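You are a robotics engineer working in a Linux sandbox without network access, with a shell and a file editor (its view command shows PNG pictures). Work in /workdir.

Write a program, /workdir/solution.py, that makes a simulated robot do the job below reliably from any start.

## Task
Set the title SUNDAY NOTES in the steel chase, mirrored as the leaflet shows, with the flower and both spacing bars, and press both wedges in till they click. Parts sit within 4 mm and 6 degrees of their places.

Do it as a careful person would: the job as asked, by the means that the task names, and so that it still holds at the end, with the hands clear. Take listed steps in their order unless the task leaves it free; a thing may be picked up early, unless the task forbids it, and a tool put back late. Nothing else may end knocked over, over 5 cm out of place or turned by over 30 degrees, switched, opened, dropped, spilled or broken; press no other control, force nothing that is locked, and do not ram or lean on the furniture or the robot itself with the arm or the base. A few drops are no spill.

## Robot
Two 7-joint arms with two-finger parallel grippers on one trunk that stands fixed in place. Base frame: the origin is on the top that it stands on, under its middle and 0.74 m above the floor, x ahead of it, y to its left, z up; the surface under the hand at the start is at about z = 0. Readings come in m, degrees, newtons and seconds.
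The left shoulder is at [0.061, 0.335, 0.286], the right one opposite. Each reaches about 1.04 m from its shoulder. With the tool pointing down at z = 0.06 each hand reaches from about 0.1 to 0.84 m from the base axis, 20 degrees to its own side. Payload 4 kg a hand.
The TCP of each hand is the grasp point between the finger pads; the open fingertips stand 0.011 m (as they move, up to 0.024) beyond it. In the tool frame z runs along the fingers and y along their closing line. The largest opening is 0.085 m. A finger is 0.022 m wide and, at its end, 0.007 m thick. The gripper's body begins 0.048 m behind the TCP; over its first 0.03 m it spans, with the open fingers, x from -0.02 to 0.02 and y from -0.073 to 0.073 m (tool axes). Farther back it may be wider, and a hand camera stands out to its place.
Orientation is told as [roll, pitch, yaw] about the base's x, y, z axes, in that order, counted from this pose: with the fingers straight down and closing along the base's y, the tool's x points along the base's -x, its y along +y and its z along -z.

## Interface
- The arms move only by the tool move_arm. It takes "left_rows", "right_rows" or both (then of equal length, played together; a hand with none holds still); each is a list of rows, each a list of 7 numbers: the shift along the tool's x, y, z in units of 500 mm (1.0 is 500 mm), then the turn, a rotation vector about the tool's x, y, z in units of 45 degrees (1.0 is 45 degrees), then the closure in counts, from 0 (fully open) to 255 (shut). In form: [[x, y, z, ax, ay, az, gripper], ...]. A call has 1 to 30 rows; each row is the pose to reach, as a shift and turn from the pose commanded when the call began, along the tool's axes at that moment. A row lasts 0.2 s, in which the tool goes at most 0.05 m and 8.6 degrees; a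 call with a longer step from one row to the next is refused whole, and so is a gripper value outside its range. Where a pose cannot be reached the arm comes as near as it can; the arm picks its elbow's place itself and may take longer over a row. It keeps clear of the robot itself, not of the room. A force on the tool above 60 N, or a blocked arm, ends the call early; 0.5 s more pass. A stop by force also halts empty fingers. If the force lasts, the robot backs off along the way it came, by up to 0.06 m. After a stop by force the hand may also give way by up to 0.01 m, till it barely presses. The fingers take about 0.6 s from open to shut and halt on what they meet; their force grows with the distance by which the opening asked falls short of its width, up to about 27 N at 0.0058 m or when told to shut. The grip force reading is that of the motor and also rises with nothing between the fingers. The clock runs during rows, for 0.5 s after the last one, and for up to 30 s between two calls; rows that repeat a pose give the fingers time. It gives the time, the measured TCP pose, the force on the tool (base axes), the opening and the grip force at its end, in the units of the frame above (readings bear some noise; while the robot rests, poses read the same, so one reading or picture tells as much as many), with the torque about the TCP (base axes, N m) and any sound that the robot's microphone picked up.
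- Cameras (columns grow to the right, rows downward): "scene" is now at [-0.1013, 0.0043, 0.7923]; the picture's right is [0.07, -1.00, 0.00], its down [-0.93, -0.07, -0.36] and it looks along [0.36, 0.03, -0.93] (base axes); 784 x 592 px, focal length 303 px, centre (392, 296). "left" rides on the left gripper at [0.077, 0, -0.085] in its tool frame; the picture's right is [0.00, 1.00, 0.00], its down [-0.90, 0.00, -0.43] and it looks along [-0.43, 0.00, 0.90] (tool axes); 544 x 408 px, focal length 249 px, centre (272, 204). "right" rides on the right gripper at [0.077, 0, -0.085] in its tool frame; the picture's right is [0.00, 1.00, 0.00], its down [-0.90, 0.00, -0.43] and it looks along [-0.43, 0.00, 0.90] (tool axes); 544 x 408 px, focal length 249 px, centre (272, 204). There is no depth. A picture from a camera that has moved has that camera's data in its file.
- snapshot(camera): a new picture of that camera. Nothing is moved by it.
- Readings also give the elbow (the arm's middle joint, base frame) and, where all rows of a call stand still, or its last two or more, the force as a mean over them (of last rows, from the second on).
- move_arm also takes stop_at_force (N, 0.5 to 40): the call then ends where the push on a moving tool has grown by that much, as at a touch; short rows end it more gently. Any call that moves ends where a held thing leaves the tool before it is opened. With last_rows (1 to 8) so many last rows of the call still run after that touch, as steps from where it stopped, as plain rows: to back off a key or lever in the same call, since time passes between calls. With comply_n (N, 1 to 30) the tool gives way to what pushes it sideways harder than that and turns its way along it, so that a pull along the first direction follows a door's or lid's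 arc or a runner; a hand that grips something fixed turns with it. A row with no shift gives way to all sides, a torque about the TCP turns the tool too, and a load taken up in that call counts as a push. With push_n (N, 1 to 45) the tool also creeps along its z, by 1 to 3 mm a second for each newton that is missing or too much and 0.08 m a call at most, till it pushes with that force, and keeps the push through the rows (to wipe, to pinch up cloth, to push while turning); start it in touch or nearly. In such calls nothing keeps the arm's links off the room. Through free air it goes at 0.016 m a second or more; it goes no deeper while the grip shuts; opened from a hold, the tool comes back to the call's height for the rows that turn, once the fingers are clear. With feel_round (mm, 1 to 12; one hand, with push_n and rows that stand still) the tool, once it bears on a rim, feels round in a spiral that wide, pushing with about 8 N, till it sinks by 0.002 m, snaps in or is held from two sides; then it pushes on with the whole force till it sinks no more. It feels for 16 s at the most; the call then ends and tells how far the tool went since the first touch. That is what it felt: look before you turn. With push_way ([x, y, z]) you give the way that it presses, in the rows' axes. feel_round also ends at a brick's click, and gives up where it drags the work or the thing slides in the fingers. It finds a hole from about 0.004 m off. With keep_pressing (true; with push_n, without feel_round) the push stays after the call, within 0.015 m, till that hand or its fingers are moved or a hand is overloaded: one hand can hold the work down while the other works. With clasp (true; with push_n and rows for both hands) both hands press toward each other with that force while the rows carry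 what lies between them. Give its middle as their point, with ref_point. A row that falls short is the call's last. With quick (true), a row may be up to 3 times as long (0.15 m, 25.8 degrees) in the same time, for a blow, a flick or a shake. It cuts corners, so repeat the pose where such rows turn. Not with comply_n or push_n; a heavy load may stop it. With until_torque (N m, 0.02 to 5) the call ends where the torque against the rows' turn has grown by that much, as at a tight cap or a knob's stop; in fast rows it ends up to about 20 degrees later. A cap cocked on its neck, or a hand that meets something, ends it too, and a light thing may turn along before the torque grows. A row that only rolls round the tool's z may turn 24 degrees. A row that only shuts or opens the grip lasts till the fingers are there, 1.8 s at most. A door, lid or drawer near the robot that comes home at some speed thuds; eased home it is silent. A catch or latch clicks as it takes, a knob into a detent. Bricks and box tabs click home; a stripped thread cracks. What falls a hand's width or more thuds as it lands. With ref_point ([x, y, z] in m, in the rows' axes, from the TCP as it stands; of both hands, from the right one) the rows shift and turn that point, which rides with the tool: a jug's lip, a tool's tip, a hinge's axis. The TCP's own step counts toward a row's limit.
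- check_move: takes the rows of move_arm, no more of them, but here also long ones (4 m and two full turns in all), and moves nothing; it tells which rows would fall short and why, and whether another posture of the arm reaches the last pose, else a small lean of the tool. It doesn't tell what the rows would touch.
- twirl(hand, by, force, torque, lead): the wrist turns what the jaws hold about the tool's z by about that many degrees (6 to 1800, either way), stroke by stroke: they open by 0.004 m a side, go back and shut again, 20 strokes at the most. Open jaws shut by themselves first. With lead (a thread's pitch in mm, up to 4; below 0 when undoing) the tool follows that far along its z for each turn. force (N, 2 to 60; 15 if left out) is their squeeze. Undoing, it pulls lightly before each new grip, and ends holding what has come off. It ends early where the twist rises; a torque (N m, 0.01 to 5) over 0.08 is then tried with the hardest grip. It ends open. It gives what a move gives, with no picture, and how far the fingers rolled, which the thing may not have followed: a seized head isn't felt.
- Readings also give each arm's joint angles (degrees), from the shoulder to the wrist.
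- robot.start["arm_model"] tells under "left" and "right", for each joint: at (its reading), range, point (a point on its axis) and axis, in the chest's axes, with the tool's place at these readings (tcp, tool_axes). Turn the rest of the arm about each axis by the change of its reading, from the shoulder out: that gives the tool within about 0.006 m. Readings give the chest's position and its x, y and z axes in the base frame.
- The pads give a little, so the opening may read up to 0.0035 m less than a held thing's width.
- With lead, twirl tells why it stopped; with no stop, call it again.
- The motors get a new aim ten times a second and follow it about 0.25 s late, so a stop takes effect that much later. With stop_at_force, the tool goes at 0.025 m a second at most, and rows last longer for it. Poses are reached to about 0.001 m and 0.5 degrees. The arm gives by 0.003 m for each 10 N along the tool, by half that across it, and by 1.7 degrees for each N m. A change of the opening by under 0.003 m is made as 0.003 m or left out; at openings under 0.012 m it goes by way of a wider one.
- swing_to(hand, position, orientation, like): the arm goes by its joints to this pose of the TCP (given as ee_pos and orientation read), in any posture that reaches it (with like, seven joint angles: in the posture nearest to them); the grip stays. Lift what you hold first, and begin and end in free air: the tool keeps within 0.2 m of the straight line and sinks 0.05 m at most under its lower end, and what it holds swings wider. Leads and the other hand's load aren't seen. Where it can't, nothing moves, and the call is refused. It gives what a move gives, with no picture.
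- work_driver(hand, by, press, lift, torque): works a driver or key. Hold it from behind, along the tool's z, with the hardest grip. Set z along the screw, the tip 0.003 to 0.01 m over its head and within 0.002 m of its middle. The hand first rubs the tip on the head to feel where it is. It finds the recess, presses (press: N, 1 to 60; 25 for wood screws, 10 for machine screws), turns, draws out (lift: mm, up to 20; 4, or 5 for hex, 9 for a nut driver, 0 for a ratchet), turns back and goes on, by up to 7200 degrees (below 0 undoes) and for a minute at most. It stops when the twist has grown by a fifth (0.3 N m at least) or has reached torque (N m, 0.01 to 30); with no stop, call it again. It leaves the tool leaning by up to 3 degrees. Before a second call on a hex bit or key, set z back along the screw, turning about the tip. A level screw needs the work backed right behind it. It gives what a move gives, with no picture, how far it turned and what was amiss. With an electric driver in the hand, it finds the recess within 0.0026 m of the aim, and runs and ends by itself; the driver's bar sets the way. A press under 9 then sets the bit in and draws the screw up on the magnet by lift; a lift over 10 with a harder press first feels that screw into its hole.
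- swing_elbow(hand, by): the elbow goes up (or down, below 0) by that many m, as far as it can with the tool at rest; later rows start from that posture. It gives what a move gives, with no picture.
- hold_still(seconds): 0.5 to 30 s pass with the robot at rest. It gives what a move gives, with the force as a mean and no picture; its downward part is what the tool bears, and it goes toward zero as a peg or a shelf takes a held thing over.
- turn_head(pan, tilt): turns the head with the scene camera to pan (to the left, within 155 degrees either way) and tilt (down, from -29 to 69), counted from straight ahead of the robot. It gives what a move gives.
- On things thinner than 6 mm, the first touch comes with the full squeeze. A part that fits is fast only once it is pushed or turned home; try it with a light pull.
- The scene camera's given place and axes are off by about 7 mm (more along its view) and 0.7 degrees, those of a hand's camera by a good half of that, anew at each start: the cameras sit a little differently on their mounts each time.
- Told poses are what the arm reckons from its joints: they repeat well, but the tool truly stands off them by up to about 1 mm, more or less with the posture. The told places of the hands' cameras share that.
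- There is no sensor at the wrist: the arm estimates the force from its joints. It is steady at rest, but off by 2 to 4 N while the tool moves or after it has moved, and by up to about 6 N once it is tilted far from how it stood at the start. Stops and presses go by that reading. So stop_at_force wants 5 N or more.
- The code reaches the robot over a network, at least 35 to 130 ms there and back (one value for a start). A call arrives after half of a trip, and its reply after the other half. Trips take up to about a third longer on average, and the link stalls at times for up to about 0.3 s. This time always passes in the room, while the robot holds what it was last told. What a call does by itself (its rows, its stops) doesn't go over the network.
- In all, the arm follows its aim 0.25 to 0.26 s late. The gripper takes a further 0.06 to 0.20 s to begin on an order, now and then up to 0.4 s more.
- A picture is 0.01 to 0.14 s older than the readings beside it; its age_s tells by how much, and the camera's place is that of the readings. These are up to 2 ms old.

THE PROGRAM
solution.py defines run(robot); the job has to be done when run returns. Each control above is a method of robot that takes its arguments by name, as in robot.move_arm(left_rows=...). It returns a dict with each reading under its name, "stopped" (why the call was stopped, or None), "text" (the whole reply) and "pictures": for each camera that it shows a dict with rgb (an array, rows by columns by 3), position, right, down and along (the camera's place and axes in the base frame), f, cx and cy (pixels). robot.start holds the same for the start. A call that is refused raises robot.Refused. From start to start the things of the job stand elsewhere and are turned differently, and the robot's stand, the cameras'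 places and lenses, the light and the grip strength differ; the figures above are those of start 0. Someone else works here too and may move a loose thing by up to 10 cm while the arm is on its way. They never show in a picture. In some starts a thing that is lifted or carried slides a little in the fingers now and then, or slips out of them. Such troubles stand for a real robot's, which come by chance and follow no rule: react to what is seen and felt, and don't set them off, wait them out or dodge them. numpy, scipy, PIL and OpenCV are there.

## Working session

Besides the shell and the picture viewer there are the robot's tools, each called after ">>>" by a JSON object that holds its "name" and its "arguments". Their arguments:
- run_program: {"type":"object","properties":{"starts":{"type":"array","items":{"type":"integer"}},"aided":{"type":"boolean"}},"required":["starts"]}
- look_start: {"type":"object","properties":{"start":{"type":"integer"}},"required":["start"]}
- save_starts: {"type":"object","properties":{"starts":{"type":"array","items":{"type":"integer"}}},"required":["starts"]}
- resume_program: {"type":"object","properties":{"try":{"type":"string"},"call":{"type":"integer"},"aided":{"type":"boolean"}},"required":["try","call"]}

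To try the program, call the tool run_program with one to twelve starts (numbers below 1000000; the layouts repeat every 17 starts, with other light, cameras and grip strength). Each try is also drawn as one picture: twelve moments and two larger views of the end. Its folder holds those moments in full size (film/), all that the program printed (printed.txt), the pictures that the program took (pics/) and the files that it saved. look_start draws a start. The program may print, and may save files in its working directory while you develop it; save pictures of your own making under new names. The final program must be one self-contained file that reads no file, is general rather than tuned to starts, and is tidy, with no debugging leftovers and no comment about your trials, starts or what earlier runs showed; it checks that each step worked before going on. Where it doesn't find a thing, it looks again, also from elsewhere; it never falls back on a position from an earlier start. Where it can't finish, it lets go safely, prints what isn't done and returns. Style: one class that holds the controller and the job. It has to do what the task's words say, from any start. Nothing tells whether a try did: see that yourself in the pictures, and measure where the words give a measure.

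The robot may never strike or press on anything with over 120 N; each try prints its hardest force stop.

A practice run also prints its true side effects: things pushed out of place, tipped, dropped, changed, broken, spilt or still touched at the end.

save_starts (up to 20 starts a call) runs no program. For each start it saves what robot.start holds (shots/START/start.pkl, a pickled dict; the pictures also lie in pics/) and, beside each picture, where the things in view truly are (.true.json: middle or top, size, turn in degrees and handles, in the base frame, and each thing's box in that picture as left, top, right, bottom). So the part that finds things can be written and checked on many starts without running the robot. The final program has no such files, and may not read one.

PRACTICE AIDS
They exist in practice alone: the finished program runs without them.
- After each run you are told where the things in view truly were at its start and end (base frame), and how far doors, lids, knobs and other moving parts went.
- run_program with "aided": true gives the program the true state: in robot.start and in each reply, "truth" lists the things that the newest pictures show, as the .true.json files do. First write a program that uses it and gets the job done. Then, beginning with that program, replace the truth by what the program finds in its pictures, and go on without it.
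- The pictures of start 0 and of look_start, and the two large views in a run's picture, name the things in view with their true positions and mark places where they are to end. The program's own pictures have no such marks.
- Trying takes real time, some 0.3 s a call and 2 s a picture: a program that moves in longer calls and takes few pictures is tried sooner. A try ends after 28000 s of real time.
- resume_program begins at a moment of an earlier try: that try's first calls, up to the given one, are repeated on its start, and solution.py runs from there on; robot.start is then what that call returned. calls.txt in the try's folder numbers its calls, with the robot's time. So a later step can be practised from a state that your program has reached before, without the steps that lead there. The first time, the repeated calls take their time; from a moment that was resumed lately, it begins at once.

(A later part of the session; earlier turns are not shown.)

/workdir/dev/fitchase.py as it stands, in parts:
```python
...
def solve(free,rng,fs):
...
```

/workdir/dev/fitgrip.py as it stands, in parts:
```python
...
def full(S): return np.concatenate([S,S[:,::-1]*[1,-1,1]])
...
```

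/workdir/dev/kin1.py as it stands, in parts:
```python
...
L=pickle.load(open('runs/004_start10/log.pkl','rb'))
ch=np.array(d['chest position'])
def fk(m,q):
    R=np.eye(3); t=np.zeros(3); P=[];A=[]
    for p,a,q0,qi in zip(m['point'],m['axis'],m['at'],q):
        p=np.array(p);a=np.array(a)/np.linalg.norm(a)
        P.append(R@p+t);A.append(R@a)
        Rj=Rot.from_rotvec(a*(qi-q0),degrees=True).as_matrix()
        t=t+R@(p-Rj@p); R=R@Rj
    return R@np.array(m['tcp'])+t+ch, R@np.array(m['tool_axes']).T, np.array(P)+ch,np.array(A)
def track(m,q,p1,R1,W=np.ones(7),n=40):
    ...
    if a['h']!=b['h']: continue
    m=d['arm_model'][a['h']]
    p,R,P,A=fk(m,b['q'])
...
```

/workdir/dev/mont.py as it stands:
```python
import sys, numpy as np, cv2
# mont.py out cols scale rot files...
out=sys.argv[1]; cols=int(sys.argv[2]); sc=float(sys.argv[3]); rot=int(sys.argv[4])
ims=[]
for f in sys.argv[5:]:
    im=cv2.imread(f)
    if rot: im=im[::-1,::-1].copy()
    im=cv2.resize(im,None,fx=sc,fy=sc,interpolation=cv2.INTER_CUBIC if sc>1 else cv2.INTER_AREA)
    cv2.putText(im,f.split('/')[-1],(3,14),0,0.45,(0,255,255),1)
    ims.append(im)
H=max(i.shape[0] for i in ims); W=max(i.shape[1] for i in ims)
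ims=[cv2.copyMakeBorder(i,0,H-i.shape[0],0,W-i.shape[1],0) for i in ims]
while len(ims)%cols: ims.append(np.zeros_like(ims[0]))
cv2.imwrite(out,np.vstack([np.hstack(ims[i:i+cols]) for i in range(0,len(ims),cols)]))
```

View /workdir/dev/m1.png

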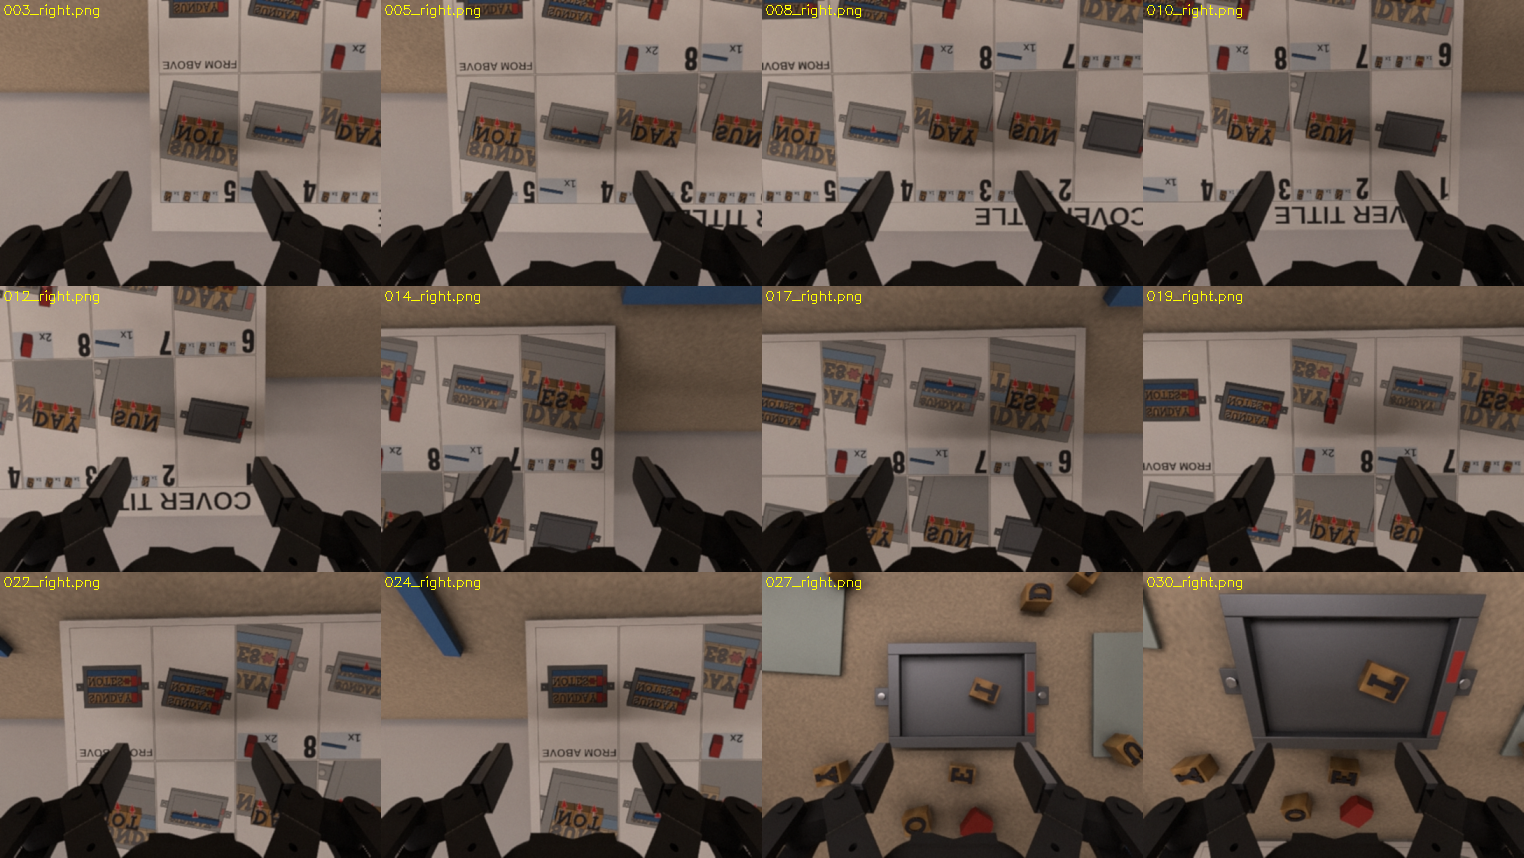

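View /workdir/dev/m2.png

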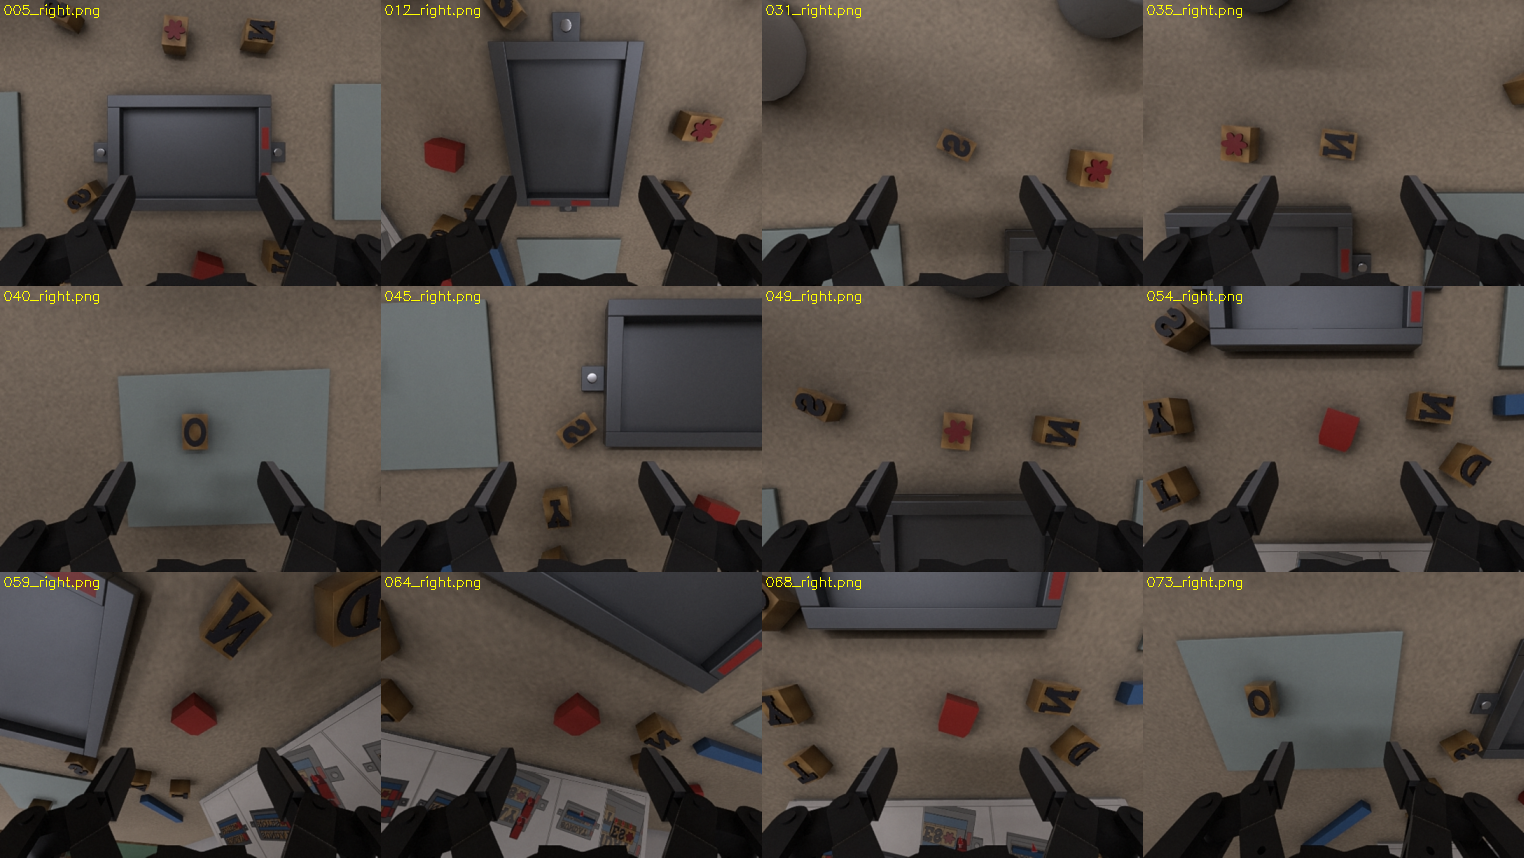

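```bash
mkdir -p /workdir/src && cd /workdir && cat > src/b_geom.py <<'EOF'


# ---------------------------------------------------------------- geometry

def frame(rot=np.eye(3), at=(0.0, 0.0, 0.0)):
    """Poses as 4 x 4 matrices; both arguments may be stacks."""
    pose = np.zeros(np.broadcast_shapes(np.shape(rot)[:-2], np.shape(at)[:-1]) + (4, 4))
    pose[..., :3, :3], pose[..., :3, 3], pose[..., 3, 3] = rot, at, 1.0
    return pose


def shift(x=0.0, y=0.0, z=0.0):
    return frame(at=(x, y, z))


def turn(axis, degrees):
    vector = np.multiply.outer(np.radians(degrees), np.eye(3)['xyz'.index(axis)])
    return frame(Rotation.from_rotvec(vector).as_matrix())


def nudge(step):
    """The pose given by a shift and a rotation vector."""
    return frame(Rotation.from_rotvec(step[3:]).as_matrix(), step[:3])


def offset(start, end):
    """Shift and rotation vector from one pose to another, in the axes of the first."""
    step = inv(start) @ end
    return np.concatenate([step[..., :3, 3], Rotation.from_matrix(step[..., :3, :3]).as_rotvec()], -1)


def apart(first, second):
    """Distance (m) and angle (degrees) between two poses."""
    step = offset(first, second)
    return norm(step[..., :3], axis=-1), np.degrees(norm(step[..., 3:], axis=-1))


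def mapped(pose, points):
    return np.asarray(points) @ np.swapaxes(pose[..., :3, :3], -1, -2) + pose[..., None, :3, 3]


def unit(vectors):
    return vectors / np.maximum(norm(vectors, axis=-1, keepdims=True), 1e-12)


def grid(*axes):
    return np.stack(np.meshgrid(*axes, indexing='ij'), -1).reshape(-1, len(axes))


def between(start, end, count):
    """`count` even steps from one pose to another (stacks of poses give stacks of steps)."""
    step = offset(start, end)[..., None, :] * (np.arange(1, count + 1) / count)[:, None]
    rot = Rotation.from_rotvec(step[..., 3:].reshape(-1, 3)).as_matrix().reshape(step.shape[:-1] + (3, 3))
    return start[..., None, :, :] @ frame(rot, step[..., :3])


def rod(start, end, radius):
    """A rod as a rounded box: (pose, half sizes, rounding)."""
    start, end = np.asarray(start), np.asarray(end)
    rot = Rotation.align_vectors([end - start], [(0, 0, 1)])[0].as_matrix()
    return frame(rot, (start + end) / 2), (0.0, 0.0, norm(end - start) / 2), radius


def gap(centres, radii, boxes):
    """Least distance between each set of spheres and a list of rounded boxes."""
    least = np.full(centres.shape[:-1], np.inf)
    for pose, half, rounding in boxes:
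        beyond = np.abs((centres - pose[:3, 3]) @ pose[:3, :3]) - half
        distance = norm(np.maximum(beyond, 0), axis=-1) + np.minimum(beyond.max(-1), 0)
        least = np.minimum(least, distance - rounding)
    return (least - radii).min(-1)


# ---------------------------------------------------------------- arm and gripper

def arm_model(start, hand):
    told = start['arm_model'][hand]
    chest = frame(Rotation.from_matrix(np.transpose(start['chest axes'])).as_matrix(), start['chest position'])
    axes = unit(np.array(told['axis'])) @ chest[:3, :3].T
    tool = frame(Rotation.from_matrix(np.transpose(told['tool_axes'])).as_matrix(), told['tcp'])
    limits = np.array(told['range']) + np.outer(LIMIT_MARGIN, (1, -1))
    return Record(at=np.array(told['at']), points=mapped(chest, told['point']), axes=axes, tool=chest @ tool,
                  cross=np.cross(np.eye(3), axes[:, None]), limits=limits, side=1 if hand == 'right' else -1)


def forward(arm, joints):
    """Tool poses and the joints' points and axes for (stacks of) joint angles."""
    angle = np.radians(joints - arm.at)[..., None, None]
    spin = np.eye(3) + np.sin(angle) * arm.cross + (1 - np.cos(angle)) * (arm.cross @ arm.cross)
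    links = frame(spin, arm.points - (spin @ arm.points[..., None])[..., 0])
    for joint in range(1, 7):
        links[..., joint, :, :] = links[..., joint - 1, :, :] @ links[..., joint, :, :]
    points = (links[..., :3, :3] @ arm.points[..., None])[..., 0] + links[..., :3, 3]
    return links[..., 6, :, :] @ arm.tool, points, (links[..., :3, :3] @ arm.axes[..., None])[..., 0]


def track(arm, joints, paths):
    """Joint angles along tool paths, moving the joints least as the robot does, and which paths succeed."""
    joints = np.broadcast_to(joints, (len(paths), 7))
    low, high = np.minimum(arm.limits[:, 0], joints - 1), np.maximum(arm.limits[:, 1], joints + 1)
    course, fine = [], np.ones(len(paths), bool)
    for goal in np.swapaxes(paths, 0, 1):
        for _ in range(3):
            tool, points, axes = forward(arm, joints)
            swing = np.cross(tool[:, :3, :3], goal[:, :3, :3], axis=1).sum(2) / 2
            error = np.concatenate([goal[:, :3, 3] - tool[:, :3, 3], swing], 1)
            jacobian = np.concatenate([np.cross(axes, tool[:, None, :3, 3] - points), axes], 2)
            damped = np.swapaxes(jacobian, 1, 2) @ jacobian + 1e-5 * np.eye(6)
            step = np.degrees(jacobian @ np.linalg.solve(damped, error[..., None]))[..., 0]
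            joints = joints + step / np.maximum(1, np.abs(step).max(1, keepdims=True) / 20)
        fine &= (norm(error, axis=1) < 0.003) & ((joints > low) & (joints < high)).all(1)
        course.append(joints)
    return np.stack(course, 1), fine


def zyz(rot):
    """Both sets of z-y-z Euler angles (degrees) of a stack of rotations, along a new last but one axis."""
    angles = np.degrees(np.stack([np.arctan2(rot[..., 1, 2], rot[..., 0, 2]),
                                  np.arccos(np.clip(rot[..., 2, 2], -1, 1)),
                                  np.arctan2(rot[..., 2, 1], -rot[..., 2, 0])], -1))
    return np.stack([angles, (angles * (1, -1, 1) + (360, 180, 360)) % 360 - 180], -2)


def postures(arm, goal):
    """Approximate joint angles for a tool pose, for several places of the elbow."""
    shoulder = arm.points[1]
    span = goal[:3, 3] - WRIST_LENGTH * goal[:3, 2] - shoulder
    length = norm(span)
    if not abs(UPPER_ARM - FOREARM) < length < UPPER_ARM + FOREARM:
        return np.zeros((0, 7))
    along = span / length
    sideways = unit(np.cross(along, (0, 0, 1)))
    ahead = (UPPER_ARM ** 2 - FOREARM ** 2 + length ** 2) / (2 * length)
    swivel = np.radians(np.arange(-60, 61, 15))[:, None]
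    outward = np.cos(swivel) * np.cross(sideways, along) + np.sin(swivel) * sideways
    elbow = ahead * along + np.sqrt(UPPER_ARM ** 2 - ahead ** 2) * outward
    upper, lower = unit(elbow), unit(span - elbow)
    hinge = unit(np.cross(upper, lower))
    first = zyz(np.stack([np.cross(hinge, upper), hinge, upper], -1))
    last = zyz(np.stack([np.cross(hinge, lower), hinge, lower], -2) @ goal[:3, :3] * (-1, -1, 1))
    bend = np.degrees(np.arccos(upper[0] @ lower[0]))
    joints = np.array([[*a, bend, *b] for i in range(len(swivel)) for a in first[i] for b in last[i]])
    joints[:, ::2] *= arm.side * np.array([1, -1, -1, -1])
    inside = ((joints > arm.limits[:, 0] + 2) & (joints < arm.limits[:, 1] - 2)).all(1)
    return joints[inside & (np.abs(joints[:, 2]) < 120)]


def arm_spheres(arm, joints):
    """Centres and radii of spheres that cover the outer upper arm and the forearm."""
    points = forward(arm, joints)[1][..., (1, 3, 5), :]
    weights = [(1 - t, t, 0) for t in (0.5, 0.67, 0.83)] + [(0, 1 - t, t) for t in np.linspace(0, 1, 6)]
    return np.array(weights) @ points, np.array([0.052] * 3 + [0.062] + [0.052] * 5)


def tip_reach(opening):
    """How far the fingertips stand beyond the TCP; they travel on an arc."""
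    return 0.0241 - FINGER_LINK + np.sqrt(FINGER_LINK ** 2 - ((opening - 0.012) / 2) ** 2)


def hand_spheres(opening):
    """Centres (tool frame) and radii of spheres that cover fingers, gripper, camera and wrist."""
    tip, pad = tip_reach(opening), opening / 2
    half = [(x, pad + y, tip, 0) for x in (-0.011, 0, 0.011) for y in (0, 0.007)]
    half += [(x, pad + 0.0065, tip - z, 0.0065) for x in (-0.0055, 0.0055) for z in (0.012, 0.024, 0.036)]
    half += [(0, pad + 0.018, tip - 0.052, 0.017), (0, 0.053, -0.058, 0.021), (0, 0.02, -0.066, 0.022),
             (-0.038, 0.014, -0.09, 0.018), (-0.038, 0.014, -0.115, 0.018), (0.058, 0.025, -0.155, 0.026),
             (0.08, 0.008, -0.097, 0.024)]
    spheres = half + [(x, -y, z, r) for x, y, z, r in half] + [(0.045, 0, -0.105, 0.022)]
    spheres += [(0, 0, -z, 0.043) for z in (0.1, 0.14, 0.18, 0.22)] + [(0, 0, -0.265, 0.05)]
    return np.array(spheres)[:, :3], np.array(spheres)[:, 3]
EOF
cat > dev/v3.py <<'EOF'
import pickle, numpy as np, cv2
ims=[]
for s in range(17):
    d=pickle.load(open(f'shots/{s}/start.pkl','rb'))
    print(s,d['head pan, tilt'],d['left_joint angles'],d['right_joint angles'],np.round(d['left_ee_pos'],2),np.round(d['right_ee_pos'],2), np.round(d['left_elbow'],2),np.round(d['right_elbow'],2))
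EOF
python dev/v3.py; python dev/mont.py dev/m1.png 2 1 0 shots/{4,5,7,14}/pics/000_scene.png
```

```text
0 [4.2, 68.8] [7.0, 22.0, -30.7, 87.8, 11.6, 73.3, 140.8] [-38.2, 33.3, -78.7, 84.7, 32.6, 88.3, 140.5] [0.44 0.12 0.28] [ 0.47 -0.27  0.33] [0.21 0.32 0.68] [ 0.23 -0.48  0.64]
1 [6.9, 61.8] [25.9, 32.2, 54.9, 79.6, -26.2, 81.3, -151.2] [-1.8, 20.8, -41.4, 83.8, 13.8, 80.5, 140.1] [0.55 0.38 0.28] [ 0.44 -0.14  0.32] [0.27 0.24 0.64] [ 0.2  -0.34  0.68]
2 [34.6, 61.0] [10.4, 12.6, 42.3, 100.8, -9.0, 70.0, -145.8] [52.3, 25.9, 2.0, 67.7, -1.0, 86.3, 129.6] [0.4  0.48 0.28] [0.37 0.06 0.33] [0.16 0.32 0.7 ] [ 0.18 -0.19  0.66]
3 [-8.1, 65.2] [19.1, 26.6, -21.8, 84.2, 10.2, 71.1, 137.8] [-45.1, 35.5, -85.6, 89.0, 35.4, 88.2, 139.1] [0.45 0.07 0.25] [ 0.46 -0.3   0.32] [0.24 0.27 0.66] [ 0.22 -0.51  0.63]
4 [-3.8, 60.5] [-38.2, 29.0, -70.4, 89.0, 27.5, 81.4, 145.9] [3.0, 21.4, -36.6, 83.4, 12.8, 79.3, 139.9] [0.47 0.28 0.3 ] [ 0.44 -0.12  0.31] [0.21 0.46 0.66] [ 0.21 -0.33  0.68]
5 [5.8, 57.7] [-15.5, 30.5, -50.5, 83.7, 23.7, 76.9, 143.6] [-1.6, 20.8, -36.9, 94.0, 13.3, 69.6, 141.8] [0.5  0.21 0.27] [ 0.43 -0.15  0.26] [0.26 0.39 0.65] [ 0.2  -0.34  0.68]
6 [9.5, 61.5] [-1.8, 6.1, 32.4, 94.1, -3.3, 80.7, -145.5] [51.9, 26.8, 2.2, 78.2, -1.1, 75.0, 130.3] [0.37 0.51 0.34] [0.37 0.05 0.27] [0.11 0.34 0.7 ] [ 0.18 -0.18  0.66]
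7 [1.5, 59.6] [-19.9, 19.2, -53.9, 97.1, 16.3, 72.0, 142.4] [0.1, 23.6, -38.4, 93.0, 15.5, 68.9, 138.2] [0.42 0.19 0.28] [ 0.44 -0.14  0.25] [0.18 0.38 0.68] [ 0.23 -0.34  0.67]
8 [7.4, 61.9] [-0.3, 9.2, 28.8, 94.3, -4.5, 77.6, -150.3] [46.0, 20.8, -0.2, 80.5, 0.1, 78.6, 133.8] [0.4  0.48 0.32] [0.38 0.   0.31] [0.13 0.34 0.7 ] [ 0.17 -0.23  0.68]
9 [-6.1, 61.6] [-1.9, 18.6, -36.9, 88.9, 11.4, 76.2, 143.7] [-38.6, 35.6, -80.6, 87.2, 35.1, 86.8, 137.8] [0.43 0.16 0.3 ] [ 0.47 -0.27  0.31] [0.19 0.34 0.69] [ 0.24 -0.49  0.63]
10 [4.9, 62.3] [-31.6, 28.3, -63.1, 87.9, 25.3, 79.5, 146.5] [3.7, 23.1, -36.0, 87.9, 14.0, 73.5, 138.5] [0.48 0.26 0.3 ] [ 0.44 -0.12  0.28] [0.22 0.44 0.66] [ 0.22 -0.33  0.67]
11 [20.7, 66.7] [-8.7, 11.9, 29.1, 93.3, -5.9, 76.4, -141.3] [48.1, 21.7, 1.1, 74.5, -0.4, 83.9, 133.0] [0.39 0.54 0.31] [0.38 0.02 0.33] [0.15 0.35 0.7 ] [ 0.17 -0.22  0.68]
12 [2.8, 60.7] [134.1, -49.7, 80.8, 97.5, 48.9, 92.1, 124.2] [8.1, 23.1, -32.5, 83.3, 12.5, 77.2, 138.7] [0.46 0.29 0.27] [ 0.45 -0.11  0.3 ] [0.29 0.55 0.56] [ 0.22 -0.31  0.67]
13 [10.9, 63.0] [-23.7, 11.6, -49.8, 93.4, 9.0, 79.2, 153.0] [-0.2, 20.3, -36.1, 90.7, 12.3, 73.0, 142.1] [0.4  0.22 0.33] [ 0.44 -0.15  0.28] [0.13 0.37 0.7 ] [ 0.2  -0.34  0.68]
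14 [15.7, 55.5] [-44.4, 28.0, -76.3, 86.9, 27.2, 86.3, 147.9] [-1.3, 18.5, -38.1, 82.8, 11.4, 82.5, 143.2] [0.45 0.3  0.33] [ 0.44 -0.15  0.34] [0.19 0.47 0.66] [ 0.19 -0.34  0.69]
15 [-24.3, 66.8] [13.4, 34.1, -27.6, 59.3, 15.0, 89.7, 143.1] [121.5, -43.5, 78.1, 99.7, 42.1, 90.7, 133.0] [0.54 0.09 0.33] [ 0.43 -0.33  0.3 ] [0.29 0.28 0.64] [ 0.22 -0.57  0.59]
16 [11.4, 62.1] [-10.3, 18.6, 29.4, 83.2, -9.2, 80.5, -140.0] [48.1, 25.9, -0.4, 84.8, -0.1, 69.4, 131.4] [0.44 0.55 0.32] [0.38 0.03 0.24] [0.19 0.36 0.68] [ 0.19 -0.2   0.66]
```

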